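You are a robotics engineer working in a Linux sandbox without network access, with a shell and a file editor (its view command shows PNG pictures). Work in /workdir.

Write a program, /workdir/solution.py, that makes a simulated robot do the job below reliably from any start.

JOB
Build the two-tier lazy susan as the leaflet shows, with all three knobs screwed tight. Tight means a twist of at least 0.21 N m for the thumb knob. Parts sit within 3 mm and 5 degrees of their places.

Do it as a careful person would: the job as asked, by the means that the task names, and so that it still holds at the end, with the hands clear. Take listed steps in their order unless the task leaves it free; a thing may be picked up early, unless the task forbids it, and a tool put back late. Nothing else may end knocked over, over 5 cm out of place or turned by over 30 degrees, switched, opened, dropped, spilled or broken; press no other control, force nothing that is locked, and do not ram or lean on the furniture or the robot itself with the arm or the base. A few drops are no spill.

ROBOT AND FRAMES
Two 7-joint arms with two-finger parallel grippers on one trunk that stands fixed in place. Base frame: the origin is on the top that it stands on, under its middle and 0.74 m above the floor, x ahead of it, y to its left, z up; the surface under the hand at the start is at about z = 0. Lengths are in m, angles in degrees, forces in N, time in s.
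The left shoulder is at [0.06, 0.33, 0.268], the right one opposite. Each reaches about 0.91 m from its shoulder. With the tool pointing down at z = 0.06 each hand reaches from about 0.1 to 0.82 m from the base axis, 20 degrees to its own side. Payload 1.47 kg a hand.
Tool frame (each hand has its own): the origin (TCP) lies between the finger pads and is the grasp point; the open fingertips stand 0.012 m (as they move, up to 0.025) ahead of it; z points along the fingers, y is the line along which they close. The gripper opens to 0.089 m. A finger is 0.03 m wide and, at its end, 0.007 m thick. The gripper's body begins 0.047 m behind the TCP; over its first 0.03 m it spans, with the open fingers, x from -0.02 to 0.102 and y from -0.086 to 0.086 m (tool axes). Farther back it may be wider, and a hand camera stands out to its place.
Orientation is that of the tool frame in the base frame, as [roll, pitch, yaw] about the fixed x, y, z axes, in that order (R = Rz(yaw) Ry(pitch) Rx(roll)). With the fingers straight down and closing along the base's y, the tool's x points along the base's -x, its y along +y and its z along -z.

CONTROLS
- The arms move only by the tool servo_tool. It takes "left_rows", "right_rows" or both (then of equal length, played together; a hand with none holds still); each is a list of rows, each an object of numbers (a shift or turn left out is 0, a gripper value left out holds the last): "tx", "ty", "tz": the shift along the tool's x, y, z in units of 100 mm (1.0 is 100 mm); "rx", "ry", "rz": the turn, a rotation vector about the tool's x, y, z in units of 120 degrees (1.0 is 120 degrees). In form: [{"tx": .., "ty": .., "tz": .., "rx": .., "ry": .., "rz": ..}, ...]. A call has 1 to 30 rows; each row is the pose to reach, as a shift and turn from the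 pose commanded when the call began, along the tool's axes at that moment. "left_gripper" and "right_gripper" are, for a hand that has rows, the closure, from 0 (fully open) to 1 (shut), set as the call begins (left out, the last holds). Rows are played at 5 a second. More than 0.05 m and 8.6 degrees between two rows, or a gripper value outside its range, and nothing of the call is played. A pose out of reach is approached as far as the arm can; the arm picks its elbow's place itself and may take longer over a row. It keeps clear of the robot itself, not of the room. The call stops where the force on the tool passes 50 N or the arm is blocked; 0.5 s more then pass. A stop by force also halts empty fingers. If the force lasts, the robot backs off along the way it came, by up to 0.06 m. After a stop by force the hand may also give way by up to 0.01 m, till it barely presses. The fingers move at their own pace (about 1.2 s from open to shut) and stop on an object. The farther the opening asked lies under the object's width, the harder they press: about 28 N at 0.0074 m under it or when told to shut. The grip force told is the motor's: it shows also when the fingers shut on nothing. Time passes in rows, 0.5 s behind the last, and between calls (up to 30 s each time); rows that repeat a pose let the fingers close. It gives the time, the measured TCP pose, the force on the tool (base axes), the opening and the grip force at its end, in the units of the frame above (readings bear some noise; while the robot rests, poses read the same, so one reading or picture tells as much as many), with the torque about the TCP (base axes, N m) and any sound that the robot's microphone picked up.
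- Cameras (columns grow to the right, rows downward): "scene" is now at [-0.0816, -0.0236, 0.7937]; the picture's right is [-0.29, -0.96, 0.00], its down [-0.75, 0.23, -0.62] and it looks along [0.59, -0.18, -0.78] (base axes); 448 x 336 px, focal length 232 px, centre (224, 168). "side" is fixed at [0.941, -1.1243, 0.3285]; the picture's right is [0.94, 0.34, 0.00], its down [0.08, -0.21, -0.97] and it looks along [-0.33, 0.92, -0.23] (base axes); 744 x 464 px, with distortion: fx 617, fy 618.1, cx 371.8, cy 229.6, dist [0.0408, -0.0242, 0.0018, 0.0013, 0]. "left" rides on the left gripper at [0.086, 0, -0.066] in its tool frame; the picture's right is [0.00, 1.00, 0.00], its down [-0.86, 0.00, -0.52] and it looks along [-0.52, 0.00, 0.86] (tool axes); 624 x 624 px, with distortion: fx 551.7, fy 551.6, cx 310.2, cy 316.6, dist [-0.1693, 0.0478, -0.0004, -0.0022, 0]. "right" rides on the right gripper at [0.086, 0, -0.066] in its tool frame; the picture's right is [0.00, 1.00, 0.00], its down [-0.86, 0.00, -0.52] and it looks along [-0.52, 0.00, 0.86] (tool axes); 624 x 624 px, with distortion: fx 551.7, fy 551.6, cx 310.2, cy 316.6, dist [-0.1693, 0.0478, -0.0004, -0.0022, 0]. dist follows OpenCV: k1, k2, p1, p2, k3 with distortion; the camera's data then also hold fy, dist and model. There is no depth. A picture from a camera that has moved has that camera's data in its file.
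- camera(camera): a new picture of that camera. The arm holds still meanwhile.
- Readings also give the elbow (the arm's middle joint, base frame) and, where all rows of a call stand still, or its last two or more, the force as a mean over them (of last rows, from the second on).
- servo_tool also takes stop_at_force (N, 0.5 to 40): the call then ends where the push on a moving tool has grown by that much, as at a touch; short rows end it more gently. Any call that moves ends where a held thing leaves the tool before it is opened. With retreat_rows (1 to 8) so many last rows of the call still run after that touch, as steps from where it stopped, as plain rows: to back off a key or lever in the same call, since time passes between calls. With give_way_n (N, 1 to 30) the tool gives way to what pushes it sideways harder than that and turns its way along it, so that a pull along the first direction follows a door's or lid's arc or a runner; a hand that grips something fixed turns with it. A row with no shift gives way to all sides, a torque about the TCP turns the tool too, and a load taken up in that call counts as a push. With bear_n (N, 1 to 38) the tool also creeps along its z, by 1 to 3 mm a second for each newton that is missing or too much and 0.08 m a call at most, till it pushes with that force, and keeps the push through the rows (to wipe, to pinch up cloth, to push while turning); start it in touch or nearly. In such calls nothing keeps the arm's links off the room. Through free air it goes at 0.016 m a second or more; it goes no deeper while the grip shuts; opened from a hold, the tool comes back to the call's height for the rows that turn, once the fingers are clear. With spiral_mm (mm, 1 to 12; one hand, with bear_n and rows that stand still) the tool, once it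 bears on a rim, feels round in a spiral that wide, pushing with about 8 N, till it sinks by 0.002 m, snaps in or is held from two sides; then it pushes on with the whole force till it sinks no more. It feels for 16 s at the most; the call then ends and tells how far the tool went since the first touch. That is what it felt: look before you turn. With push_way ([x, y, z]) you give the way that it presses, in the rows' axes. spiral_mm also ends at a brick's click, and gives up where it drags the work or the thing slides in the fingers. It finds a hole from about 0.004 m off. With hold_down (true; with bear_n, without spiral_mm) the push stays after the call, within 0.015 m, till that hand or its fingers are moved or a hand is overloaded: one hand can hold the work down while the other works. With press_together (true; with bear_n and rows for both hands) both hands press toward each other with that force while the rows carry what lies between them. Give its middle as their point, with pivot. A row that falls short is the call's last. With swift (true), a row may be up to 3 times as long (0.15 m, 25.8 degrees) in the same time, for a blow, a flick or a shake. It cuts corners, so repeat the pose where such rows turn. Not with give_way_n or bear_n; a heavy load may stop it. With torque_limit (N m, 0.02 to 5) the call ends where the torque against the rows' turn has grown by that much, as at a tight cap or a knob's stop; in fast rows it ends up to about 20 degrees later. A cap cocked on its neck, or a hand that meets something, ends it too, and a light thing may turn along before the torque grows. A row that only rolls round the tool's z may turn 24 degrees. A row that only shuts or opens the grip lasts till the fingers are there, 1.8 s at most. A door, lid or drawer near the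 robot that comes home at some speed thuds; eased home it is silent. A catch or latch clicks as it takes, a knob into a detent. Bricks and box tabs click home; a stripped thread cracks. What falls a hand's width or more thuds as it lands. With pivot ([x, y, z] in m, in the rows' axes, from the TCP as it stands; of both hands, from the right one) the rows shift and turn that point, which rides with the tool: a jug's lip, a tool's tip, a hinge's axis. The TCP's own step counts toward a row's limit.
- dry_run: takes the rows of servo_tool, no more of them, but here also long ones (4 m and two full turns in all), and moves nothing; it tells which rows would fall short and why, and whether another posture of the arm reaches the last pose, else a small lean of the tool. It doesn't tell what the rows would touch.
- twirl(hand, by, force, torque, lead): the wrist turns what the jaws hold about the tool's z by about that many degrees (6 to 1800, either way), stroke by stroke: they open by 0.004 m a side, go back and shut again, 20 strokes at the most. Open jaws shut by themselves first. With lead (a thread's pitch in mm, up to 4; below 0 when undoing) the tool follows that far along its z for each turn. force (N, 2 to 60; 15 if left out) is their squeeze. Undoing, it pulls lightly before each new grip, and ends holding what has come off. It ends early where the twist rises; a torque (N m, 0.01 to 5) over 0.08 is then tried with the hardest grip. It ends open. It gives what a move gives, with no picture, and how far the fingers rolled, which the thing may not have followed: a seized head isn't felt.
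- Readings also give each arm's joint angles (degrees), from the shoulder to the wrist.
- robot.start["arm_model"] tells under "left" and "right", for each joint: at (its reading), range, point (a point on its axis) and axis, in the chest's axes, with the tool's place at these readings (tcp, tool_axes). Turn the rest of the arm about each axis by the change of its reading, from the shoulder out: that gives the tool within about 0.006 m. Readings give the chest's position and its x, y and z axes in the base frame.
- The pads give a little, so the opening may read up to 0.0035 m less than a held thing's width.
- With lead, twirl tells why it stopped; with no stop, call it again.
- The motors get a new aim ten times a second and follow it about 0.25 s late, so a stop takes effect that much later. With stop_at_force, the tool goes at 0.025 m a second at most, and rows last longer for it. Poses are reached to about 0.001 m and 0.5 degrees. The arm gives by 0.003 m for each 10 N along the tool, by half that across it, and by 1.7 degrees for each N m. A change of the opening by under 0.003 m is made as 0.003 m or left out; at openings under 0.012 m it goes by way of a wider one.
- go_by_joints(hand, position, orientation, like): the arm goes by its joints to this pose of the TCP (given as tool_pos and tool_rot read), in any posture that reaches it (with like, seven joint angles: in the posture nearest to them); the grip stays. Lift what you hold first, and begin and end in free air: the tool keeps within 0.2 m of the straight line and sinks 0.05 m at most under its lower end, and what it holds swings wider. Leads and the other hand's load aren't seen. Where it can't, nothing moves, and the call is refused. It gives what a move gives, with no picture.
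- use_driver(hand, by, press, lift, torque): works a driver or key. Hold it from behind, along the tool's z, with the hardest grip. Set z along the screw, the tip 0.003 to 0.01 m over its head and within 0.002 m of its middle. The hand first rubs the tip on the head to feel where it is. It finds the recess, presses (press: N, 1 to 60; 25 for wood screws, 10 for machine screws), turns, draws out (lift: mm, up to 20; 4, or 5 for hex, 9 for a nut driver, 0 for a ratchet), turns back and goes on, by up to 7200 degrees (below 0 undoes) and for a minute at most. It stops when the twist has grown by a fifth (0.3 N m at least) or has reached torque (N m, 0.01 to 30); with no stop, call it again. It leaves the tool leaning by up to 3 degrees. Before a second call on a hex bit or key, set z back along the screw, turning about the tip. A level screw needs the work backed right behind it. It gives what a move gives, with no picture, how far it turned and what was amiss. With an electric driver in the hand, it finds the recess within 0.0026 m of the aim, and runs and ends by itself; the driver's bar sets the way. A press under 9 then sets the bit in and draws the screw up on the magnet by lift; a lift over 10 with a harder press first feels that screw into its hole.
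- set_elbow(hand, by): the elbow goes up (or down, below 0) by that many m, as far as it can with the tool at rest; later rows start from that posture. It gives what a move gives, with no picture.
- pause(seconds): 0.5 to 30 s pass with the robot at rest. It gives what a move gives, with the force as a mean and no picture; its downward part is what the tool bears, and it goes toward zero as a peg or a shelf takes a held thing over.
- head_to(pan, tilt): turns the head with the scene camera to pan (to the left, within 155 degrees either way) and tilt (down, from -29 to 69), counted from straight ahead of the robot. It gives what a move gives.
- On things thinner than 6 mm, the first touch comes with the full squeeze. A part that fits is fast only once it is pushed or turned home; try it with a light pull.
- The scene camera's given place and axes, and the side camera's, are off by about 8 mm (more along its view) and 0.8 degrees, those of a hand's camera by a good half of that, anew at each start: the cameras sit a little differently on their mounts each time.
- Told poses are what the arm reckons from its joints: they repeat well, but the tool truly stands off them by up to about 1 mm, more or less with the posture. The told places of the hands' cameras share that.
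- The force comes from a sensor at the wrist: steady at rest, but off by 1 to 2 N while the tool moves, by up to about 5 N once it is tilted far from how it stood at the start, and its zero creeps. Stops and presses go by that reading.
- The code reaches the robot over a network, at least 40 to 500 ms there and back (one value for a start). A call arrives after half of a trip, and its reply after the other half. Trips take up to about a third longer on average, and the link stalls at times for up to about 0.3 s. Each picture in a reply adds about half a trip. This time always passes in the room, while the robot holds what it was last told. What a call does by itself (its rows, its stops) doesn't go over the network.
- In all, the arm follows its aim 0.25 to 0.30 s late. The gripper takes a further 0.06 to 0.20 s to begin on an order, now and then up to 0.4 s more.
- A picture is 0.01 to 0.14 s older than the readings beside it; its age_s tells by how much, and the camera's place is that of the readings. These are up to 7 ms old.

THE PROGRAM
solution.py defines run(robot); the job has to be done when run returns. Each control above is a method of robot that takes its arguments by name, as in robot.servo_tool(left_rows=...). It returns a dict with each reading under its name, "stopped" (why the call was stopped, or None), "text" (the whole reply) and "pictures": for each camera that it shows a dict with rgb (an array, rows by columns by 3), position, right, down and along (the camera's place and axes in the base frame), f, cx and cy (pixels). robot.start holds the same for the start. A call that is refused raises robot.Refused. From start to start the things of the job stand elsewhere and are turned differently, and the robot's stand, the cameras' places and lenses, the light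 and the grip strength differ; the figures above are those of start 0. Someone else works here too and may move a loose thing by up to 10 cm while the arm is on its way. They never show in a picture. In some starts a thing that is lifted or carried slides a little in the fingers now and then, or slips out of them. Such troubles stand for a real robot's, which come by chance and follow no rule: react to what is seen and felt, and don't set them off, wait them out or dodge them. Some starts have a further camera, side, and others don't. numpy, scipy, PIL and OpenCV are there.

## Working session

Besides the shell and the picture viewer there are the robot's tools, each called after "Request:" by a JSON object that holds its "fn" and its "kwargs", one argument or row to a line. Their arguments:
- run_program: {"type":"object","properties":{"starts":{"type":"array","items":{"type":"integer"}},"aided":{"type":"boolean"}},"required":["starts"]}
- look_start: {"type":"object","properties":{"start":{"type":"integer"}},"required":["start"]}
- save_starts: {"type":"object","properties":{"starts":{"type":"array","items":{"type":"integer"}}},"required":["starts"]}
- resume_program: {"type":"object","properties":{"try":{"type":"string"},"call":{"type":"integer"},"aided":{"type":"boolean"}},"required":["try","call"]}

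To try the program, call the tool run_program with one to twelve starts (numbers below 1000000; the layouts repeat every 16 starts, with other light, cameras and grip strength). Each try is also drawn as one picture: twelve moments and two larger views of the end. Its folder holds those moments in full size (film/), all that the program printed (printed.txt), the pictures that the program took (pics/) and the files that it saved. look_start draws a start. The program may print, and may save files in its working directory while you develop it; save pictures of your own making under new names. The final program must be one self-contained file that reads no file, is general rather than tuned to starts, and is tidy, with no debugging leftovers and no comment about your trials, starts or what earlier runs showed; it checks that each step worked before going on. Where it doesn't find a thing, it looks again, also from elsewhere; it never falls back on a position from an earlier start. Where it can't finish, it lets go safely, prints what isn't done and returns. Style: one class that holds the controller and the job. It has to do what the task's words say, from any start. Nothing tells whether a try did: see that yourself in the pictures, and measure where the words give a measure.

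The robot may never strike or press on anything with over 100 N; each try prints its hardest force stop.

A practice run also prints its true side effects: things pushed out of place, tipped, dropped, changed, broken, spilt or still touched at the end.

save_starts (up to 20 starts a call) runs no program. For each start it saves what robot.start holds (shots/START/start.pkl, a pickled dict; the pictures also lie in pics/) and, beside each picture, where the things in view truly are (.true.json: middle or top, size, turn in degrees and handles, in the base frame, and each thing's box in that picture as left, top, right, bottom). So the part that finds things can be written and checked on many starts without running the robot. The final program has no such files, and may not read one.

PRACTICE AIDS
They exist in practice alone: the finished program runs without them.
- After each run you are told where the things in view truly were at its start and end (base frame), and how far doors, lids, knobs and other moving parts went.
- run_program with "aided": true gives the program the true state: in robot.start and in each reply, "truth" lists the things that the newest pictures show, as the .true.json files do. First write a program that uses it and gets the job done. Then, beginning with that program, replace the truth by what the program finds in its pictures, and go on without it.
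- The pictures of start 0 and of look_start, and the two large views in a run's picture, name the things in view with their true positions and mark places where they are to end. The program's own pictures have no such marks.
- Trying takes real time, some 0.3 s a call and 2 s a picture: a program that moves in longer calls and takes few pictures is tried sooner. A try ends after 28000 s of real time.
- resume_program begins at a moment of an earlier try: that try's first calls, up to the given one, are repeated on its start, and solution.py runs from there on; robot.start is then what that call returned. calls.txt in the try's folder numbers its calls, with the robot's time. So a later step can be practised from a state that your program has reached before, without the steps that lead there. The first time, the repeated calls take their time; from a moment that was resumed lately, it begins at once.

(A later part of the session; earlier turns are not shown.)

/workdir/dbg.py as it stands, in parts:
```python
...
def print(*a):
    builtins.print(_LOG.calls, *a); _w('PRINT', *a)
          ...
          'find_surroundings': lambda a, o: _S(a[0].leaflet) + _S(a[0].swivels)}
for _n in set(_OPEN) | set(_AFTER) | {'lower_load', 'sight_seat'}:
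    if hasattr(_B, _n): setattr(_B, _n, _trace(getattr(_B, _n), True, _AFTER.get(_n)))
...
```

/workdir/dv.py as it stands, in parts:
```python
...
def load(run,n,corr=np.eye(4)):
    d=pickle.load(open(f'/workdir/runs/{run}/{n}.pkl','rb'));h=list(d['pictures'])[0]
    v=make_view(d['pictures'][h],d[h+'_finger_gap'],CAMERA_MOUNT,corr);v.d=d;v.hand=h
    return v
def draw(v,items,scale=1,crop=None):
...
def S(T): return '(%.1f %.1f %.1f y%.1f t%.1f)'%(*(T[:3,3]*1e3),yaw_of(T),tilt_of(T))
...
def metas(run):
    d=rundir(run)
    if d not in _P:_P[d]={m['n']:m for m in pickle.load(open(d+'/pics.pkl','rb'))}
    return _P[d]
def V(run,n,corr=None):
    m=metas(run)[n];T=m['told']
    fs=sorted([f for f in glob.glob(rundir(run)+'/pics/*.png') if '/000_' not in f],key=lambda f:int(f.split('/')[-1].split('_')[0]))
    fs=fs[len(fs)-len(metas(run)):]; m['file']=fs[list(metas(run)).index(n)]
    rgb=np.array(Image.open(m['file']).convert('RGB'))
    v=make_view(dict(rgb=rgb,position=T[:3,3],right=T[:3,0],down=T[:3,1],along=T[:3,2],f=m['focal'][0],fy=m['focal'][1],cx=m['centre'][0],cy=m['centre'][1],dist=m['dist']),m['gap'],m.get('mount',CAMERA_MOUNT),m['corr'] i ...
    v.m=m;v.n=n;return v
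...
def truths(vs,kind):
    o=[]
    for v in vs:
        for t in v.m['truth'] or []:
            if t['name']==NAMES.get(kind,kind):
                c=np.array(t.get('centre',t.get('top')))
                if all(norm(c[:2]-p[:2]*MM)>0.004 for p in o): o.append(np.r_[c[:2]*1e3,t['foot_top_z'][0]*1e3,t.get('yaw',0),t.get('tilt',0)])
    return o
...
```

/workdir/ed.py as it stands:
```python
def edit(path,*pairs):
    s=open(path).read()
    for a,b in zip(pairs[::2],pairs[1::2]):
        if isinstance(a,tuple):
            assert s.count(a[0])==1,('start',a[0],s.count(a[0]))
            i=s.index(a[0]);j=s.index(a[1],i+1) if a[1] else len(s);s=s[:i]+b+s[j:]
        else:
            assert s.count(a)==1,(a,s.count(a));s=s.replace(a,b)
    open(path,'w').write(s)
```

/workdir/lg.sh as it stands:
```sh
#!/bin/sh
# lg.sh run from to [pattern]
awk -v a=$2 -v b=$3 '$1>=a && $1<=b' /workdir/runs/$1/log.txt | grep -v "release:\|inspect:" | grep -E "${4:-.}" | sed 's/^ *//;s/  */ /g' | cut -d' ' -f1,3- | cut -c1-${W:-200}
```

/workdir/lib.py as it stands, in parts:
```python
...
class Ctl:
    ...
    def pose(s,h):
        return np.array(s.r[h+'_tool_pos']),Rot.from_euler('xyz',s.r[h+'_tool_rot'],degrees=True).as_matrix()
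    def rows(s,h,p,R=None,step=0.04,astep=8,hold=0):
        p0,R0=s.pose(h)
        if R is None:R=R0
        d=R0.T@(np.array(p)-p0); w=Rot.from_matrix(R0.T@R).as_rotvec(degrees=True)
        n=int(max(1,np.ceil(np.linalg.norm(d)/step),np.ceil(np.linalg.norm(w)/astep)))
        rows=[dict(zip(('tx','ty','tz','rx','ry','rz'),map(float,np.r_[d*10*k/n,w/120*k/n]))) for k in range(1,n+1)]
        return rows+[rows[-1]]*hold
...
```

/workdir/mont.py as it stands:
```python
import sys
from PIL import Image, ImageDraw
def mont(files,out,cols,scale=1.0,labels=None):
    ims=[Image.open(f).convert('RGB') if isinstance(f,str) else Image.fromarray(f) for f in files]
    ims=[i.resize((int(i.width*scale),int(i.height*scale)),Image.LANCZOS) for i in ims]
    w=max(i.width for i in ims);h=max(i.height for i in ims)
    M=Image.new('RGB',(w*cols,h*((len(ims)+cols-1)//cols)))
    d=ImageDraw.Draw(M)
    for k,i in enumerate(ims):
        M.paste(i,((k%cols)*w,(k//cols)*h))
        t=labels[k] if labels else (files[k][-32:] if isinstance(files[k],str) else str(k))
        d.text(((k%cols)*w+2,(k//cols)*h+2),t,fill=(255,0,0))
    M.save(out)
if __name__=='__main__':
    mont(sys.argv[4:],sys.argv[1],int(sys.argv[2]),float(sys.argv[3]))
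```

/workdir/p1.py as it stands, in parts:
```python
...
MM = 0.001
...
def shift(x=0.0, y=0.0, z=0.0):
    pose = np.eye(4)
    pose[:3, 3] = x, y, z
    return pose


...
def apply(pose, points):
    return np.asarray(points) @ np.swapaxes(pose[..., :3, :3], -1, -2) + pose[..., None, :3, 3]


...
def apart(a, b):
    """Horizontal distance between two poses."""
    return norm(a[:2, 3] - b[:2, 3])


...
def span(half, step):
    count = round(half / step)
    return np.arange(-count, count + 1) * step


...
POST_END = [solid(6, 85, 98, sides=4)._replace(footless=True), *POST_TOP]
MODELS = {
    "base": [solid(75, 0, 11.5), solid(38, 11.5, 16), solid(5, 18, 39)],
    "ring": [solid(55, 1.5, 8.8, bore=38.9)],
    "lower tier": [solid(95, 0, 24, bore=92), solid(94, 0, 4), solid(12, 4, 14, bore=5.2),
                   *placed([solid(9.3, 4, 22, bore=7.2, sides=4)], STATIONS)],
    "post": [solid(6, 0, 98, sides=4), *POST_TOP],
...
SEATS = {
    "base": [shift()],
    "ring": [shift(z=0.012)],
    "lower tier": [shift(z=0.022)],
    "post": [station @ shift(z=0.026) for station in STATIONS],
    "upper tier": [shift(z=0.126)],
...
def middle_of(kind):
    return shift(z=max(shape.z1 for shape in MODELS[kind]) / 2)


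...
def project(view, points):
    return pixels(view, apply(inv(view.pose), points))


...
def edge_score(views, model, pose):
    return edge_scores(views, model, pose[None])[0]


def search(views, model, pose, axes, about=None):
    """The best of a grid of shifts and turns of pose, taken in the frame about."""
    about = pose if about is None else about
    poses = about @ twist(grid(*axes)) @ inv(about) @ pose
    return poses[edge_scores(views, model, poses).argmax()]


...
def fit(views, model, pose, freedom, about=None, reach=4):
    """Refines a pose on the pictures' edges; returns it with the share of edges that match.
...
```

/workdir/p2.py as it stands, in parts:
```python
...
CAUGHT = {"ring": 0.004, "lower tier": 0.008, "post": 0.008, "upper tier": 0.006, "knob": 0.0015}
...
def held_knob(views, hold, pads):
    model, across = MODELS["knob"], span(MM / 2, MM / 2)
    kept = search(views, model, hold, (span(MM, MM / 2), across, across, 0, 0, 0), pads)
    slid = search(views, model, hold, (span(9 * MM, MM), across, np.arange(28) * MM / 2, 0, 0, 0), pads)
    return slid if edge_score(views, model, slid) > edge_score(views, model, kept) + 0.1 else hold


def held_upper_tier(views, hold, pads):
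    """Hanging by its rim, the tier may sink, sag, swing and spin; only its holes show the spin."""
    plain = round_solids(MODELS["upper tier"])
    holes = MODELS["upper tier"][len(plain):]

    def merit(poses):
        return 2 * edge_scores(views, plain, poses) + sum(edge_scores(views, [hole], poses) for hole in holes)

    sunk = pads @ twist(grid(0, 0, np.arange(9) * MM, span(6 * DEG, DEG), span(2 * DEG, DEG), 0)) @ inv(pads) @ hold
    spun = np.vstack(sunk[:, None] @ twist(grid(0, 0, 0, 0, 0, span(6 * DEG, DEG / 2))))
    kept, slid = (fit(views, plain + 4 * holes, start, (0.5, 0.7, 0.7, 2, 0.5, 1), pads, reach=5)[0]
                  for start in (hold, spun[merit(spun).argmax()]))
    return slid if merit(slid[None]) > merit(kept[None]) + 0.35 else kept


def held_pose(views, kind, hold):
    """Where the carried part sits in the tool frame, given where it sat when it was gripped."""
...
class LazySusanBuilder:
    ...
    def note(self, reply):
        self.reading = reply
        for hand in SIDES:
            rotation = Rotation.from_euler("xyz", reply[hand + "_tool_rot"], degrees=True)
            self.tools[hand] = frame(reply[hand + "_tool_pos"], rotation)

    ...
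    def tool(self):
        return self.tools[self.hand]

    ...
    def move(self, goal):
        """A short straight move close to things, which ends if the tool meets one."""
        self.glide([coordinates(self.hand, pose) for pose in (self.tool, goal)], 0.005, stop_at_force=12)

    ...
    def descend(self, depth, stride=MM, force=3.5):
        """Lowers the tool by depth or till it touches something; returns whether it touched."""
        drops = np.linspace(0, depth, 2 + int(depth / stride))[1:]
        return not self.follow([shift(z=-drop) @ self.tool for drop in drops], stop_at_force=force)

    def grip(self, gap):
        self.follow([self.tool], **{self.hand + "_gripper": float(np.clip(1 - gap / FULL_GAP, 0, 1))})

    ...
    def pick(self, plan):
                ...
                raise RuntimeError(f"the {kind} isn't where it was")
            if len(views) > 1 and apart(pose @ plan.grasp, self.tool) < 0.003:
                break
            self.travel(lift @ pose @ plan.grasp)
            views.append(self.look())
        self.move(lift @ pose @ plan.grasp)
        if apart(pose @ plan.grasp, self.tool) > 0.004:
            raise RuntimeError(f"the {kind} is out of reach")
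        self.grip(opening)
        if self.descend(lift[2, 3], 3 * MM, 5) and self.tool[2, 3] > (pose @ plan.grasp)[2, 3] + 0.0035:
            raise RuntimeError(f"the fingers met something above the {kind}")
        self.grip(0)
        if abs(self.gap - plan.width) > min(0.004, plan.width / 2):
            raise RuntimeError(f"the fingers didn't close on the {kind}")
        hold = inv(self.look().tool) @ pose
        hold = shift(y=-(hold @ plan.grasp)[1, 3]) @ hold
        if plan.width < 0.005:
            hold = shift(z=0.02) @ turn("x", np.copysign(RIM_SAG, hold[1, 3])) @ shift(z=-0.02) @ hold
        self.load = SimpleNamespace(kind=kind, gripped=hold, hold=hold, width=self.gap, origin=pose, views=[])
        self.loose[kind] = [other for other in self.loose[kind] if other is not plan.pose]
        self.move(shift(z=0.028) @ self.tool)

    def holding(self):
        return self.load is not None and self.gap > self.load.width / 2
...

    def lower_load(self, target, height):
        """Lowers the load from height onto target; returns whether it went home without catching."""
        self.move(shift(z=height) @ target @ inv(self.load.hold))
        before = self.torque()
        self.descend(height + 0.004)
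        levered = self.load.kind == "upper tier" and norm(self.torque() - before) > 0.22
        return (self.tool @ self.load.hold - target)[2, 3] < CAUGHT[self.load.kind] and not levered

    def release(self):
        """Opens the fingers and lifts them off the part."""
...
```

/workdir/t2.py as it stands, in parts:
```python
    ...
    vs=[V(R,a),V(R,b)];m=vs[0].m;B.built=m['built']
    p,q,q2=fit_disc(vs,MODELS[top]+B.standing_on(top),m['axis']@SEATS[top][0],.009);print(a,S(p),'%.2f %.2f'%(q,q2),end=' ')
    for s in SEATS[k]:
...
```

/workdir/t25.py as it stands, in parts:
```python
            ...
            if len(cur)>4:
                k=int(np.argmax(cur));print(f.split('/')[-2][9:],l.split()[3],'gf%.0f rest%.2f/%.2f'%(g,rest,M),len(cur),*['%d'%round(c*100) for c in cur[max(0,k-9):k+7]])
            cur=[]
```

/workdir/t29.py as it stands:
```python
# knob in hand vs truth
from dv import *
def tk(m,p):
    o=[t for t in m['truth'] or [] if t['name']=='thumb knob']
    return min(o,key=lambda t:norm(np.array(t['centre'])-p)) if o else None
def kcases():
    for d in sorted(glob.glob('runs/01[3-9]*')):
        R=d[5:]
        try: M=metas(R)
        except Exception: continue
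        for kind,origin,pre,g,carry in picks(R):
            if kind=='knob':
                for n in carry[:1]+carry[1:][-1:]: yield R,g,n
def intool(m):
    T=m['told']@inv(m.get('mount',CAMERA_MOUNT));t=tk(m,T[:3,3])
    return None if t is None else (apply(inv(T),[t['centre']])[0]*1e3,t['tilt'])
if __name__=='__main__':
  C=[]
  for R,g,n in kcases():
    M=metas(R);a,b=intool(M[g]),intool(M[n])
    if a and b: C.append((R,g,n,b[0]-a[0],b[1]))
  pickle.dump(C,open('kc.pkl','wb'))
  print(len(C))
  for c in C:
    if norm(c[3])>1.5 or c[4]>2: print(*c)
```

```bash
cd /workdir && W=190 ./lg.sh 018_start29 400 560 'pick|lower_load|PRINT|put_down|take_stock|inspect|sight' | head -40; awk '$1>=552 && $1<=560' runs/018_start29/moves.txt | cut -c1-190; python3 - <<'E'
from dv import *
R='018_start29'
ns=[n for n in metas(R) if 545<n<556];print(ns)
ims=[]
for n in (378,384,392,394,ns[-2],ns[-1]):
    if n not in metas(R): n+=1
    v=V(R,n);it=[('upper tier',v.m['axis']@SEATS['upper tier'][0])]+([('knob',v.tool@v.m['load']['hold'])] if v.m['load'] else [])
    ims.append(cv2.resize(draw(v,it),(500,500)))
cv2.imwrite('o.png',np.vstack([np.hstack(ims[:3]),np.hstack(ims[3:])])[...,::-1])
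E
```

```text
426 take_stock [v405 v407 v409 v411 v413 v418 v420 v422 v424 v426] => None axis (489.2 -23.3 1.5 y-20.4 t0.0) {ring:[] lower tier:[] post:[] upper tier:[] knob:[(504.8 325.0 10.1 y0.0 t0.0) 
433 inspect => None axis (489.2 -23.7 0.3 y19.7 t0.0) built [(66.0 0.0 135.3 y0.0 t0.0)] 
440 inspect => None axis (488.6 -22.9 1.3 y20.3 t0.0) built [(66.0 0.0 136.1 y0.0 t0.0)] 
442 pick: Plan[0.0 left knob at (504.8 325.0 10.1 y0.0 t0.0) tool (504.8 325.0 43.8 y0.0 t180.0) -> (437.8 19.3 137.3 y-39.7 t0.0) tool (437.8 19.3 171.1 y-39.7 t180.0)]
455 sight_seat v455 => (0.9 -11.6 0.0 y1.4 t0.0) 
457 sight_seat v457 => (0.3 0.9 0.0 y-0.1 t0.0) 
459 lower_load (438.5 18.1 137.3 y-38.5 t0.0) 0.009 => True 
466 inspect => None axis (489.1 -23.3 1.4 y20.3 t0.0) built [(66.0 0.0 136.5 y0.0 t0.0)] 
466 pick: Plan[2.0 left knob at (435.2 13.0 123.0 y140.4 t0.0) tool (435.2 13.0 156.8 y-39.6 t180.0) -> (438.4 18.9 137.4 y140.3 t0.0) tool (438.4 18.9 171.1 y-39.7 t180.0)]
471 PRINT Setback: the knob isn't where it was
497 take_stock [v476 v478 v480 v482 v484 v489 v491 v493 v495 v497] => None axis (489.4 -23.8 1.4 y20.3 t0.0) {ring:[] lower tier:[] post:[] upper tier:[] knob:[]} 3s
502 inspect => None axis (489.6 -23.8 0.1 y19.6 t0.0) built [(66.0 0.0 135.4 y0.0 t0.0)] 
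502 pick: Plan[0.0 right knob at (438.8 9.5 133.7 y139.6 t0.0) tool (438.8 9.5 167.5 y34.6 t180.0) -> (477.6 -88.7 136.1 y139.6 t0.0) tool (477.6 -88.7 169.9 y34.6 t180.0)]
507 PRINT Setback: the knob isn't where it was
533 take_stock [v512 v514 v516 v518 v520 v525 v527 v529 v531 v533] => None axis (489.7 -23.7 0.1 y19.6 t0.0) {ring:[] lower tier:[] post:[] upper tier:[] knob:[]} 3s
538 inspect => None axis (488.9 -22.9 1.3 y19.9 t0.0) built [(66.0 0.0 136.2 y0.0 t0.0)] 
540 pick: Plan[2.0 left knob at (434.0 14.3 121.8 y139.9 t0.0) tool (434.0 14.3 155.6 y-40.1 t180.0) -> (438.4 19.6 137.3 y139.9 t0.0) tool (438.4 19.6 171.1 y-40.1 t180.0)]
555 PRINT Setback: the upper tier isn't where it was
555 put_down: (570.0 150.0 9.0 y139.9 t0.0)
 553 1331.4 servo l n9 {'at_force': 12} pos [0.4383, 0.0093, 0.1952] rot [179.7, -0.2, -40.1] F [0.3, -0.2, -1.6] M [0.0, 0.01, 0.01] gap 0.0284 gf 27.2 j [36, 7, 4, 115, 0, 59, 0]  
 554 1333.1 servo l n4  pos [0.4382, 0.0184, 0.2088] rot [179.6, -0.2, -40.1] F [1.1, -0.8, -2.0] M [-0.11, -0.06, 0.0] gap 0.0284 gf 28.0 j [35, 5, 4, 115, 0, 60, -1]  
 556 1337.5 servo l n16  pos [0.5874, 0.1426, 0.1437] rot [179.3, -3.6, -39.9] F [-0.8, -2.4, 0.7] M [-0.02, 0.07, 0.01] gap 0.0281 gf 27.1 j [24, 20, -6, 106, 5, 51, -24] stopped in row 14 
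 557 1339.0 servo l n30 {'at_force': 3.5} pos [0.587, 0.1427, 0.1438] rot [179.4, -3.6, -39.9] F [-0.2, -2.4, 1.0] M [-0.04, 0.05, 0.02] gap 0.0281 gf 27.8 j [24, 20, -6, 107, 5, 51, -24] st
 558 1340.5 servo l n1 {'_gripper': 0.53} pos [0.5869, 0.144, 0.1434] rot [179.4, -3.6, -39.8] F [0.1, -0.1, -0.2] M [0.0, 0.0, 0.01] gap 0.0423 gf 0.1 j [24, 20, -6, 107, 5, 51, -24]  {'sto
 559 1345.2 servo l n19 {'at_force': 12} pos [0.5869, 0.1438, 0.2203] rot [179.4, -3.6, -39.8] F [0.0, -0.1, -0.3] M [0.0, -0.01, 0.02] gap 0.0423 gf 0.1 j [24, 15, -6, 100, 4, 62, -23]  {'s
 560 1347.1 servo l n1 {'_gripper': 0.0} pos [0.5869, 0.1438, 0.2201] rot [179.4, -3.6, -39.9] F [0.0, 0.1, -0.2] M [-0.02, -0.02, 0.01] gap 0.0887 gf 0.0 j [24, 15, -6, 100, 4, 62, -23]  {'
[547, 552, 555]
```

View /workdir/o.png

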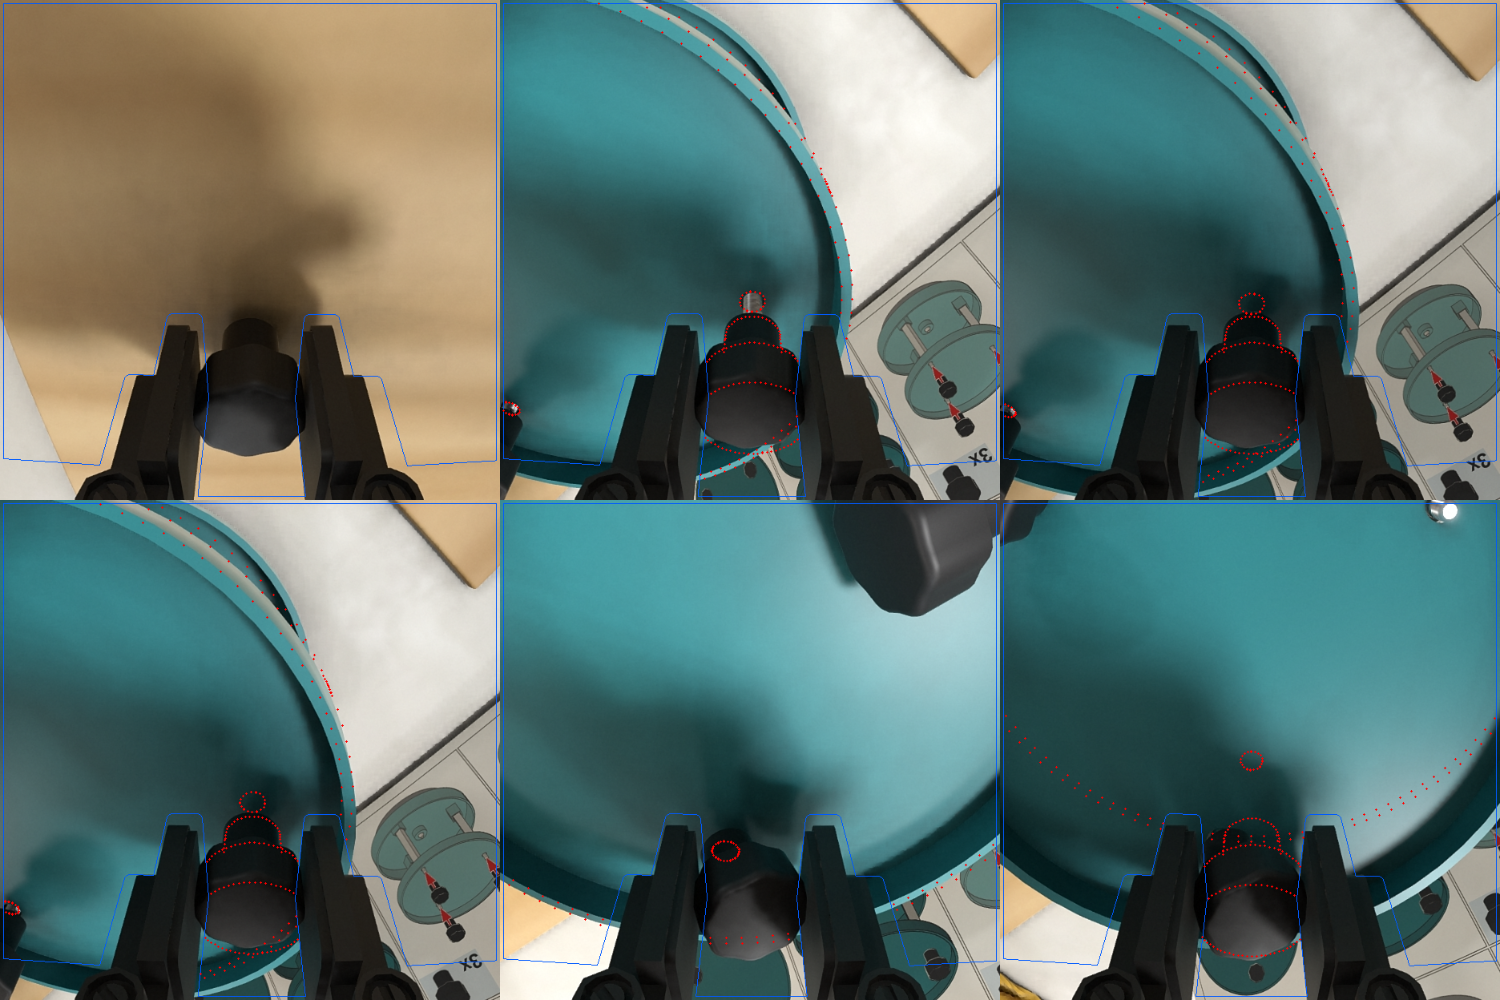

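```bash
cd /workdir && python3 - <<'E'
from dv import *
R='018_start29'
for n,m in metas(R).items():
    if n in (382,384,388,392,394,405,431,440,455,457,464,469,471,500,536,552,555):
        ts=[t for t in m['truth'] if t['name'] in('upper tier','lower tier') or t['name'] in('thumb knob','square post') and t['centre'][0]<.46]
        print(n,*['%s(%.0f %.0f %.0f y%.0f t%s)'%(t['name'][:2],*(np.array(t['centre'])*1e3),t['yaw'],t['tilt']) for t in ts])
E
awk '($1>=385 && $1<=396) || ($1>=458 && $1<=462)' runs/018_start29/moves.txt | cut -c1-175; W=200 ./lg.sh 018_start29 455 466 'held|knob'
```

```text
382 lo(493 -19 34 y8 t0) sq(441 -60 83 y128 t0) up(493 -20 134 y8 t0) th(441 -60 187 y11 t2)
384 lo(493 -19 34 y8 t0) sq(441 -60 83 y128 t0) up(493 -20 134 y8 t0) th(441 -59 160 y11 t2)
388 lo(492 -20 34 y7 t0) sq(441 -59 91 y127 t1) up(493 -19 137 y7 t4) th(442 -59 159 y11 t1)
392 lo(492 -20 34 y8 t0) sq(440 -60 90 y128 t1) up(492 -20 137 y8 t4) th(441 -60 158 y12 t1)
394 lo(492 -20 34 y9 t0) sq(442 -62 92 y129 t1) up(493 -20 138 y10 t5) th(443 -62 160 y13 t1)
405 lo(492 -19 34 y-73 t0) sq(441 34 82 y143 t19) up(489 -23 134 y-70 t1)
431 lo(492 -19 34 y-73 t0) sq(441 34 82 y143 t19) up(489 -23 134 y-70 t1)
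440 lo(492 -19 34 y-73 t0) sq(441 34 82 y143 t19) up(489 -23 134 y-70 t1)
455 lo(492 -19 34 y-73 t0) sq(441 34 82 y143 t19) up(489 -23 134 y-70 t1) th(441 16 186 y24 t2)
457 lo(492 -19 34 y-73 t0) sq(441 34 82 y143 t19) up(489 -23 134 y-70 t1) th(439 17 162 y25 t2)
464 lo(493 -19 34 y-73 t0) sq(442 33 82 y143 t19) up(489 -23 134 y-70 t1) th(437 11 146 y20 t19)
469 lo(493 -19 34 y-73 t0) sq(442 33 82 y143 t19) up(489 -23 134 y-70 t1) th(437 11 146 y20 t19)
471 lo(493 -19 34 y-73 t0) sq(442 33 82 y143 t19) up(489 -23 134 y-70 t1) th(437 11 146 y20 t19)
500 lo(493 -19 34 y-73 t0) sq(442 33 82 y143 t19) up(489 -23 134 y-70 t1) th(437 11 146 y20 t19)
536 lo(493 -19 34 y-73 t0) sq(442 33 82 y143 t19) up(489 -23 134 y-70 t1) th(437 11 146 y20 t19)
552 lo(493 -19 34 y-73 t0) sq(442 34 82 y143 t19) up(489 -23 134 y-70 t1) th(438 12 146 y20 t19)
555 lo(492 -19 36 y-73 t2) sq(443 44 124 y143 t19) up(488 -15 151 y-75 t20) th(439 22 188 y20 t19)
 385  982.2 servo l n4 {'at_force': 12} pos [0.441, -0.06, 0.1809] rot [-179.6, 0.3, -51.4] F [-0.1, 0.2, -0.5] M [-0.05, -0.01, 0.0] gap 0.0275 gf 27.8 j [56, 17, -12, 103, 4
 386  985.4 servo l n14 {'at_force': 3.5} pos [0.4414, -0.0596, 0.1738] rot [-179.4, 0.2, -51.4] F [0.7, 0.4, 0.2] M [0.0, -0.13, 0.0] gap 0.0275 gf 27.9 j [56, 18, -12, 104, 
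 387  987.3 servo l n5 {'at_force': 12} pos [0.4415, -0.0592, 0.1814] rot [-179.6, 0.4, -51.8] F [2.1, 2.2, -2.3] M [0.17, -0.31, 0.0] gap 0.0275 gf 27.8 j [56, 17, -12, 103, 
 389  989.7 servo l n4 {'at_force': 12} pos [0.442, -0.06, 0.1818] rot [-179.9, 0.0, -51.3] F [1.7, 2.2, -1.5] M [0.22, -0.36, 0.0] gap 0.0275 gf 27.9 j [56, 17, -12, 103, 4, 
 390  993.2 servo l n14 {'at_force': 3.5} pos [0.4424, -0.0606, 0.1739] rot [-179.9, 0.1, -51.3] F [1.6, 1.4, -0.6] M [0.02, -0.24, -0.01] gap 0.0275 gf 27.8 j [56, 18, -12, 1
 391  995.1 servo l n5 {'at_force': 12} pos [0.4411, -0.0598, 0.1805] rot [-179.9, 0.1, -51.3] F [2.1, 1.9, -2.2] M [0.18, -0.35, -0.01] gap 0.0275 gf 28.0 j [56, 17, -12, 104
 393  997.4 servo l n4 {'at_force': 12} pos [0.4431, -0.0619, 0.1829] rot [179.9, 0.3, -50.3] F [1.3, 2.3, -2.4] M [0.21, -0.26, 0.02] gap 0.0275 gf 27.7 j [56, 18, -12, 102, 
 395 1004.1 servo l n25  pos [0.508, 0.3283, 0.0686] rot [179.7, 0.0, -0.1] F [0.1, 0.0, -0.6] M [-0.02, 0.0, 0.0] gap 0.0281 gf 28.0 j [32, 13, -32, 133, 12, 37, -9]  
 396 1008.5 servo l n29 {'at_force': 3.5} pos [0.5079, 0.3281, 0.0473] rot [179.7, 0.0, -0.1] F [-0.3, 0.2, 0.1] M [-0.03, 0.02, 0.01] gap 0.0281 gf 28.1 j [31, 16, -30, 133, 
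 458 1142.6 servo l n4 {'at_force': 12} pos [0.4353, 0.0201, 0.1846] rot [-179.9, 0.1, -38.2] F [-0.2, 0.0, -0.8] M [-0.01, -0.04, 0.01] gap 0.0275 gf 27.8 j [42, 6, -3, 117, 
 459 1146.2 servo l n14 {'at_force': 3.5} pos [0.4347, 0.02, 0.1713] rot [-179.9, 0.1, -38.2] F [-0.1, -0.1, -0.5] M [0.0, -0.03, 0.01] gap 0.0275 gf 27.5 j [42, 7, -3, 118, 0
 460 1147.8 servo l n1 {'_gripper': 0.57} pos [0.4348, 0.0201, 0.1714] rot [179.7, -0.2, -38.2] F [-0.2, 0.0, -0.8] M [-0.02, -0.05, 0.01] gap 0.038 gf 0.1 j [42, 7, -3, 119, 
 461 1150.7 servo l n10 {'at_force': 12} pos [0.435, 0.02, 0.2024] rot [179.7, -0.2, -38.2] F [-0.2, 0.0, -0.6] M [-0.01, -0.05, 0.01] gap 0.038 gf 0.1 j [42, 4, -2, 116, 1, 5
 462 1152.5 servo l n1 {'_gripper': 0.0} pos [0.435, 0.02, 0.2022] rot [179.7, -0.2, -38.2] F [-0.2, -0.1, -0.8] M [0.01, -0.04, 0.01] gap 0.0884 gf 0.1 j [42, 4, -2, 116, 1, 
455 held_pose [v455] knob (0.1 -0.0 34.1 y-0.0 t179.9) => (4.1 -0.5 37.6 y-0.0 t179.9) world (440.5 17.0 171.2 y-39.8 t0.2)T<441.0 16.0 171.0 y24.0 t2> 
457 held_pose [v455 v457] knob (0.1 -0.0 34.1 y-0.0 t179.9) => (4.1 -0.5 37.6 y-0.0 t179.9) world (438.0 18.3 146.8 y-38.7 t0.2)T<439.0 17.0 146.0 y25.0 t2> 
466 refit [v464 v466] knob (551.0 -0.3 131.4 y20.4 t0.0) 0.009 => (550.8 0.1 137.8 y20.4 t0.0) T<551.0 0.0 135.0 y107.0 t2> 
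466 refit [v464 v466] knob (438.3 18.8 131.4 y140.4 t0.0) 0.009 => (435.2 13.0 123.0 y140.4 t0.0) T<437.0 11.0 125.0 y20.0 t19> 
466 refit [v464 v466] knob (478.1 -88.3 131.4 y-99.6 t0.0) 0.009 => None T<481.0 -72.0 119.0 y147.0 t72> 
466 pick: Plan[2.0 left knob at (435.2 13.0 123.0 y140.4 t0.0) tool (435.2 13.0 156.8 y-39.6 t180.0) -> (438.4 18.9 137.4 y140.3 t0.0) tool (438.4 18.9 171.1 y-39.7 t180.0)]
```

```bash
cd /workdir; python3 t29.py | tail -12; cat > t30.py <<'E'
from dv import *
C=pickle.load(open('kc.pkl','rb'))
ims=[];rows=[]
for R,g,n,d,t in C:
    v=V(R,n);G=v.m['load']['gripped'];w=[SimpleNamespace(**{**vars(v),"pose":inv(v.tool)@v.pose})]
    v0=V(R,g);w0=[SimpleNamespace(**{**vars(v0),"pose":inv(v0.tool)@v0.pose})]
    model=MODELS['knob']
    s=search(w,model,G,(span(9*MM,MM),span(MM/2,MM/2),np.arange(28)*MM/2,0,0,0),np.eye(4))
    k=search(w,model,G,(span(MM,MM/2),span(MM/2,MM/2),span(MM/2,MM/2),0,0,0),np.eye(4))
    a,b=edge_score(w,model,k),edge_score(w,model,s)
    f,q=fit(w,model,s,(3,1,3,0,0,0),s,reach=3);f0,q0=fit(w0,model,G,(3,1,3,0,0,0),G,reach=6)
    rows.append((b-a,R,n,d,(s-G)[:3,3]*1e3,a,b,(f-G)[:3,3]*1e3,(f-f0)[:3,3]*1e3,q))
rows.sort(key=lambda r:-r[0])
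for i,r in enumerate(rows):
    if i<16 or norm(r[3])>2.5: print('%.2f'%r[0],*r[1:5],'%.2f %.2f'%r[5:7],r[7],r[8])
for j in (4,7,8): e=np.array([r[j]-r[3] for r in rows]);print(e.mean(0),e.std(0),abs(e).max(0))
E
python3 t30.py
```

```text
017_start18 507 540 [-7.07  0.29  4.51] 0
017_start20 285 288 [-0.51 -1.42  0.01] 0
017_start27 367 372 [-1.54  0.69  0.57] 1
017_start8 330 333 [-2.16  0.96  1.22] 2
017_start8 330 335 [-2.02  1.14  1.42] 2
017_start8 411 414 [ 6.07 -0.4   4.35] 0
018_start17 267 270 [-1.68 -0.47 -0.47] 0
018_start29 379 382 [-0.33  0.17  2.52] 2
018_start29 379 394 [-0.16  0.23  2.43] 1
018_start29 452 455 [ 5.44 -0.21  2.62] 2
018_start29 452 457 [ 6.05 -0.32  2.21] 2
018_start29 552 555 [ 0.62 -0.2  -0.67] 19
0.39 018_start29 457 [ 6.05 -0.32  2.21] [ 4.  -0.5  3.5] 0.14 0.53 [ 4.79 -0.19  2.78] [5.03 0.41 2.87]
0.37 018_start29 455 [ 5.44 -0.21  2.62] [ 4.  -0.5  3.5] 0.12 0.49 [ 4.65 -0.39  2.91] [4.89 0.21 3.  ]
0.34 017_start8 414 [ 6.07 -0.4   4.35] [ 6.  -0.5  4.5] 0.17 0.52 [ 6.13 -0.94  4.16] [ 6.76 -0.36  4.21]
0.31 013_start10 328 [-0.11  1.23  4.25] [-1.  -0.5  5.5] 0.24 0.56 [-0.59 -0.61  5.1 ] [-0.39 -0.03  4.68]
0.27 017_start18 510 [-7.22  0.05  4.04] [-8.   0.   4.5] 0.24 0.51 [-8.05  0.01  4.43] [-7.41 -0.03  4.11]
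0.26 017_start18 540 [-7.07  0.29  4.51] [-9.  0.  5.] 0.25 0.51 [-7.9   0.01  4.31] [-7.26 -0.03  3.98]
0.24 016_start5 360 [1.88 0.3  3.16] [1.  0.  3.5] 0.21 0.45 [ 0.74 -0.07  3.87] [ 1.22 -0.5   3.33]
0.07 018_start29 394 [-0.16  0.23  2.43] [ 0.  -0.5  2. ] 0.47 0.54 [-0.02 -0.57  1.84] [0.11 0.11 2.34]
0.06 017_start8 335 [-2.02  1.14  1.42] [-4.  -0.5  2.5] 0.45 0.51 [-3.23 -0.34  1.98] [-2.67  0.39  2.15]
0.05 018_start29 382 [-0.33  0.17  2.52] [-1.  -0.5  2.5] 0.46 0.51 [-0.62 -0.34  2.45] [-0.5   0.35  2.96]
0.02 017_start8 333 [-2.16  0.96  1.22] [-3.  -0.5  1.5] 0.46 0.48 [-2.72 -0.3   1.5 ] [-2.17  0.44  1.67]
0.02 018_start29 555 [ 0.62 -0.2  -0.67] [-3.  -0.5  3.5] 0.24 0.25 [-2.72 -0.47  3.27] [-3.65 -0.34  4.21]
0.01 017_start23 374 [0.6  0.18 0.19] [-1.  -0.5  1.5] 0.49 0.51 [-0.56 -0.56  1.07] [-0.22 -0.07  0.35]
0.01 013_start7 308 [-0.13  0.63  0.47] [-2.   0.5  2. ] 0.44 0.46 [-0.7   1.16  0.67] [-0.3   0.1   0.37]
0.01 016_start12 274 [0.8  0.43 0.07] [-1.   0.5  1. ] 0.48 0.49 [-0.85  0.6   1.04] [-0.53 -0.12  0.29]
0.01 016_start11 323 [-0.72 -0.09  0.16] [-1.   0.   0.5] 0.49 0.50 [-0.16  0.3  -0.3 ] [-0.37  0.11  0.46]
[-0.76  0.04  0.51] [0.73 0.62 0.55] [3.62 1.73 4.17]
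[-0.3   0.08  0.12] [0.64 0.67 0.57] [3.34 1.99 3.94]
[-0.11  0.07  0.14] [0.62 0.49 0.51] [4.27 1.47 4.88]
```

```bash
cd /workdir && python3 - <<'E'
from ed import edit
edit('p2.py',('''    model, across = MODELS["knob"], span(MM / 2, MM / 2)''','''def held_upper_tier'''),
'''    slides = (span(9 * MM, MM), span(MM / 2, MM / 2), np.arange(28) * MM / 2, 0, 0, 0)
    start = search(views, MODELS["knob"], hold, slides, pads)
    slid, _ = fit(views, MODELS["knob"], start, (3, 0.5, 3, 0, 0, 0), pads, reach=3)
    return slid if norm(slid - hold) > 1.7 * MM else hold


''',
'''    def lower_load(self, target, height):
        """Lowers the load from height onto target; returns whether it went home without catching."""
        self.move(shift(z=height) @ target @ inv(self.load.hold))
        before = self.torque()
        self.descend(height + 0.004)
        levered = self.load.kind == "upper tier" and norm(self.torque() - before) > 0.22
        return (self.tool @ self.load.hold - target)[2, 3] < CAUGHT[self.load.kind] and not levered
''','''    def steady_force(self):
        self.note(self.robot.pause(seconds=1))
        return np.array(self.reading[self.hand + "_wrist_force"])

    def is_fast(self, unloaded):
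        """Tries the load with a light pull, and takes the pull back if its stud holds it."""
        start = self.tool
        self.move(shift(z=0.006) @ start)
        fast = norm(self.steady_force() - unloaded) > 0.7
        if fast:
            self.move(start)
        return fast

    def lower_load(self, target, height):
        """Lowers the load from height onto target; returns whether it went home without catching."""
        kind = self.load.kind
        self.move(shift(z=height) @ target @ inv(self.load.hold))
        force, torque = self.steady_force(), self.torque()
        self.descend(height + 0.004)
        levered = kind == "upper tier" and norm(self.torque() - torque) > 0.22
        home = (self.tool @ self.load.hold - target)[2, 3] < CAUGHT[kind] and not levered
        return home or kind == "knob" and self.is_fast(force)
''',
'''        self.grip(opening)
        if self.descend(lift''','''        self.grip(opening)
        force = self.steady_force()
        if self.descend(lift''',
'''        self.move(shift(z=0.028) @ self.tool)

    def holding''','''        if kind == "knob" and apart(pose, self.axis) < 0.095 and self.is_fast(force):
            self.release()
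            raise RuntimeError("the knob is fast on its stud")
        self.move(shift(z=0.028) @ self.tool)

    def holding''')
edit('dbg.py',"{'lower_load', 'sight_seat'}","{'lower_load', 'sight_seat', 'is_fast', 'steady_force'}")
E
python3 - <<'E'
from dv import *
C=pickle.load(open('kc.pkl','rb'))
for R,g,n,d,t in C:
    v=V(R,n);G=v.m['load']['gripped'];h=held_pose([v],'knob',G);e=(h-G)[:3,3]*1e3
    if norm(e)>0 and norm(d)<3: print(R,n,d,e)
E
for r in 018_start32:151 018_start32:189 018_start32:227 018_start32:291 018_start36:125 018_start36:190 018_start36:298 018_start39:153 018_start39:196; do n=${r#*:}; W=190 ./lg.sh ${r%:*} $((n-4)) $n 'refit' | tail -2; done
```

```text
016_start12 246 [0.   0.02 0.2 ] [-1.31  0.89  1.24]
017_start8 333 [-2.16  0.96  1.22] [-2.67 -0.32  1.44]
017_start8 335 [-2.02  1.14  1.42] [-2.82 -0.33  1.54]
018_start29 382 [-0.33  0.17  2.52] [-0.39 -0.36  2.19]
018_start29 394 [-0.16  0.23  2.43] [-0.05 -0.57  1.88]
018_start29 555 [ 0.62 -0.2  -0.67] [-2.64 -0.44  3.22]
018_start32 463 [-0.56 -0.91  0.57] [-0.98  0.61  1.56]
151 refit [v151] post (688.6 -413.7 11.2 y0.8 t0.0) => None T<688.0 -412.0 9.0 y91.0 t0> 
189 refit [v189] post (688.7 -413.3 10.2 y0.2 t0.0) => None T<688.0 -412.0 9.0 y91.0 t0> 
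227 refit [v227] post (688.8 -413.8 9.6 y0.4 t0.0) => None T<688.0 -412.0 9.0 y91.0 t0> 
291 refit [v291] post (689.4 -478.6 10.7 y0.5 t0.0) => None T<689.0 -477.0 9.0 y91.0 t0> 
122 refit [v120 v122] lower tier (551.9 -52.8 22.0 y0.0 t0.0) 0.009 [] => (552.2 -53.1 23.2 y-14.8 t0.1) T<552.0 -53.0 22.0 y-105.0 t0> 
125 refit [v125] post (635.9 -284.3 10.3 y8.0 t0.0) => None T<636.0 -284.0 9.0 y97.0 t0> 
187 refit [v185 v187] lower tier (552.3 -52.7 23.3 y-14.1 t0.0) 0.009 [ ] [] => (552.3 -52.7 23.3 y-14.1 t0.2) T<552.0 -53.0 22.0 y-104.0 t0> 
190 refit [v190] post (636.0 -283.4 10.0 y9.2 t0.0) => None T<636.0 -284.0 9.0 y97.0 t0> 
295 refit [v293 v295] lower tier (552.2 -53.3 23.1 y-14.8 t0.0) 0.009 [ ] [] => (552.2 -53.3 23.1 y-14.8 t0.1) T<552.0 -54.0 22.0 y-105.0 t0> 
298 refit [v298] post (643.2 -348.6 10.5 y8.3 t0.0) => None T<643.0 -349.0 9.0 y97.0 t0> 
150 refit [v148 v150] lower tier (415.2 -46.6 23.1 y44.9 t0.0) 0.009 [ ] [] => (415.2 -46.6 23.0 y44.9 t0.4) T<415.0 -45.0 22.0 y-45.0 t0> 
153 refit [v153] post (591.1 -335.5 10.1 y2.2 t0.0) => None T<591.0 -333.0 9.0 y91.0 t0> 
196 refit [v196] post (592.2 -333.0 5.9 y2.9 t0.0) => None T<591.0 -333.0 9.0 y91.0 t0> 
```

```bash
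cd /workdir && cat > t38.py <<'E'
from dv import *
ims=[]
for R,n in (('018_start32',151),('018_start32',291),('018_start36',125),('018_start39',153)):
    v=V(R,n);pose=min(v.m['loose']['post'],key=lambda p:norm(project(v,apply(p,[(0,0,.057)]))-312))
    near=span(.006,MM);model=MODELS['post']
    s=search([v],model,pose,(near,near,span(.006,1.5*MM),0,0,0));lean=0.2 if abs(pose[2,2])>.999 else 4
    f,q=fit([v],model,s,(3,3,3,lean,lean,8),s@middle_of('post'),reach=6)
    print(S(pose),S(s),S(f),'%.2f'%q,*['%.2f/%.2f'%(edge_score([v],POST_END,p),edge_score([v],model,p)) for p in (pose,s,f)])
    ims.append(draw(v,[('post',f)],scale=2,crop=520)[:,80:440])
cv2.imwrite('o.png',np.hstack(ims)[...,::-1])
E
python3 t38.py
```

```text
(688.6 -413.7 11.2 y0.8 t0.0) (687.6 -410.7 6.7 y0.8 t0.0) (687.8 -411.3 6.8 y0.3 t0.0) 0.61 0.39/0.41 0.45/0.49 0.47/0.49
(689.4 -478.6 10.7 y0.5 t0.0) (688.4 -476.6 6.2 y0.5 t0.0) (688.4 -476.4 6.6 y0.5 t0.0) 0.60 0.45/0.48 0.48/0.51 0.48/0.51
(635.9 -284.3 10.3 y8.0 t0.0) (633.3 -280.7 4.3 y8.0 t0.0) (633.0 -280.8 4.4 y8.1 t0.0) 0.52 0.48/0.43 0.48/0.45 0.47/0.43
(591.1 -335.5 10.1 y2.2 t0.0) (590.0 -332.5 7.1 y2.2 t0.0) (590.0 -332.6 7.0 y-0.1 t0.0) 0.52 0.38/0.32 0.43/0.37 0.45/0.38
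```

View /workdir/o.png

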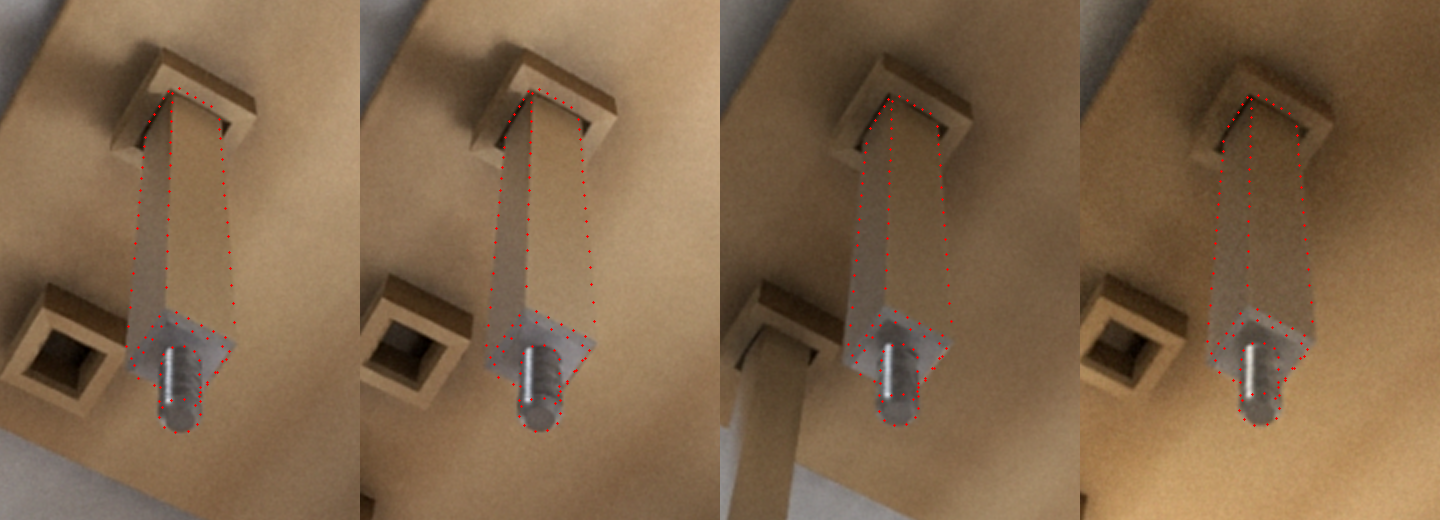

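```bash
cd /workdir && cat > t39.py <<'E'
# post presence scores: present vs absent, single close views and inspection pairs
from dv import *
import sys
def sc(vs,pose,play=.006):
    near=span(min(play,.006),MM);model=MODELS['post']
    s=search(vs,model,pose,(near,near,span(play,1.5*MM),0,0,0));lean=0.2 if abs(pose[2,2])>.999 else 4
    f,q=fit(vs,model,s,(3,3,3,lean,lean,8),s@middle_of('post'),reach=6)
    return edge_score(vs,POST_END,f),edge_score(vs,model,f),q
D={}
for d in sorted(glob.glob('runs/'+sys.argv[1])):
    R=d[5:];M=list(metas(R).values())
    for i,m in enumerate(M):
        if m['load'] or m['axis'] is None or m['built']['upper tier'] or not m['built']['lower tier']: continue
        if 'pick' in m['by'] and m['gap']>.05 and len(m['built']['post'])<3:
            v=V(R,m['n']);T=truths([v],'post')
            pose=min(m['loose']['post'],key=lambda p:apart(p@middle_of('post'),v.tool))
            there=any(norm(t[:2]-(pose@middle_of('post'))[:2,3]*1e3)<6 for t in T)
            D.setdefault(('pick',there),[]).append(sc([v],pose))
            for dx,dy in ((0,.065),(0,-.065),(.03,.02),(-.03,0)):
                p=shift(dx,dy)@pose
                if all(norm(t[:2]-p[:2,3]*1e3)>25 for t in T): D.setdefault(('pick',False),[]).append(sc([v],p))
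        elif 'inspect' in m['by'] and 'inspect' in M[i-1]['by'] and m['n']-M[i-1]['n']==2:
            vs=[V(R,M[i-1]['n']),V(R,m['n'])];T=truths(vs,'post')
            if i+1<len(M):
              for s in SEATS['post']:
                p=M[i+1]['axis']@s
                D.setdefault(('insp',any(norm(t[:2]-p[:2,3]*1e3)<8 for t in T)),[]).append(sc(vs,p,.009))
for k,v in sorted(D.items()):
    v=np.array(v);v=np.c_[v,v[:,:2].mean(1),v.mean(1)];print(k,len(v))
    for c in v.T: print('   ',np.sort(c)[:8] if k[1] else np.sort(c)[::-1][:8])
E
(python3 t39.py '018*' > o1.txt 2>&1 &) ; python3 t39.py '017*'; sleep 15; cat o1.txt
```

```text
('insp', False) 42
    [0.42 0.41 0.41 0.39 0.38 0.38 0.38 0.37]
    [0.5  0.49 0.43 0.42 0.41 0.4  0.39 0.39]
    [0.48 0.45 0.44 0.42 0.41 0.41 0.39 0.38]
    [0.46 0.44 0.43 0.4  0.4  0.4  0.38 0.38]
    [0.46 0.46 0.42 0.41 0.4  0.38 0.38 0.38]
('insp', True) 153
    [0.3  0.31 0.32 0.32 0.33 0.33 0.33 0.33]
    [0.2  0.2  0.21 0.21 0.21 0.21 0.21 0.21]
    [0.18 0.18 0.19 0.19 0.2  0.2  0.2  0.2 ]
    [0.25 0.26 0.27 0.27 0.27 0.27 0.27 0.27]
    [0.24 0.25 0.25 0.25 0.25 0.26 0.26 0.26]
('pick', False) 268
    [0.44 0.33 0.27 0.25 0.25 0.25 0.25 0.25]
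    [0.4  0.39 0.38 0.37 0.37 0.35 0.34 0.33]
    [0.47 0.46 0.43 0.4  0.35 0.35 0.34 0.33]
    [0.42 0.36 0.32 0.32 0.3  0.29 0.29 0.27]
    [0.43 0.37 0.35 0.34 0.31 0.3  0.29 0.29]
('pick', True) 80
    [0.49 0.51 0.51 0.51 0.52 0.54 0.54 0.54]
    [0.46 0.47 0.48 0.49 0.49 0.5  0.52 0.52]
    [0.52 0.52 0.53 0.54 0.55 0.55 0.56 0.56]
    [0.49 0.49 0.5  0.5  0.51 0.52 0.52 0.53]
    [0.51 0.52 0.53 0.53 0.53 0.53 0.56 0.56]
('insp', False) 83
    [0.41 0.4  0.39 0.39 0.39 0.39 0.39 0.38]
    [0.45 0.43 0.43 0.42 0.42 0.42 0.42 0.41]
    [0.46 0.46 0.44 0.44 0.42 0.42 0.42 0.41]
    [0.42 0.41 0.41 0.4  0.4  0.4  0.39 0.39]
    [0.42 0.41 0.41 0.4  0.4  0.4  0.39 0.39]
('insp', True) 154
    [0.27 0.27 0.31 0.32 0.32 0.32 0.32 0.33]
    [0.17 0.19 0.2  0.2  0.21 0.21 0.21 0.21]
    [0.18 0.19 0.2  0.21 0.21 0.21 0.21 0.21]
    [0.22 0.24 0.25 0.26 0.26 0.27 0.27 0.28]
    [0.24 0.25 0.25 0.25 0.26 0.26 0.27 0.27]
('pick', False) 322
    [0.62 0.62 0.61 0.61 0.6  0.55 0.54 0.45]
    [0.6  0.59 0.58 0.57 0.57 0.53 0.52 0.41]
    [0.64 0.61 0.61 0.6  0.59 0.59 0.56 0.48]
    [0.61 0.6  0.6  0.59 0.59 0.54 0.53 0.41]
    [0.62 0.6  0.6  0.59 0.58 0.56 0.55 0.43]
('pick', True) 87
    [0.45 0.46 0.47 0.47 0.47 0.47 0.47 0.47]
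    [0.38 0.41 0.42 0.42 0.42 0.43 0.43 0.43]
    [0.49 0.49 0.5  0.5  0.52 0.52 0.52 0.53]
    [0.41 0.44 0.44 0.44 0.45 0.45 0.45 0.46]
    [0.45 0.46 0.46 0.47 0.47 0.47 0.48 0.48]
```

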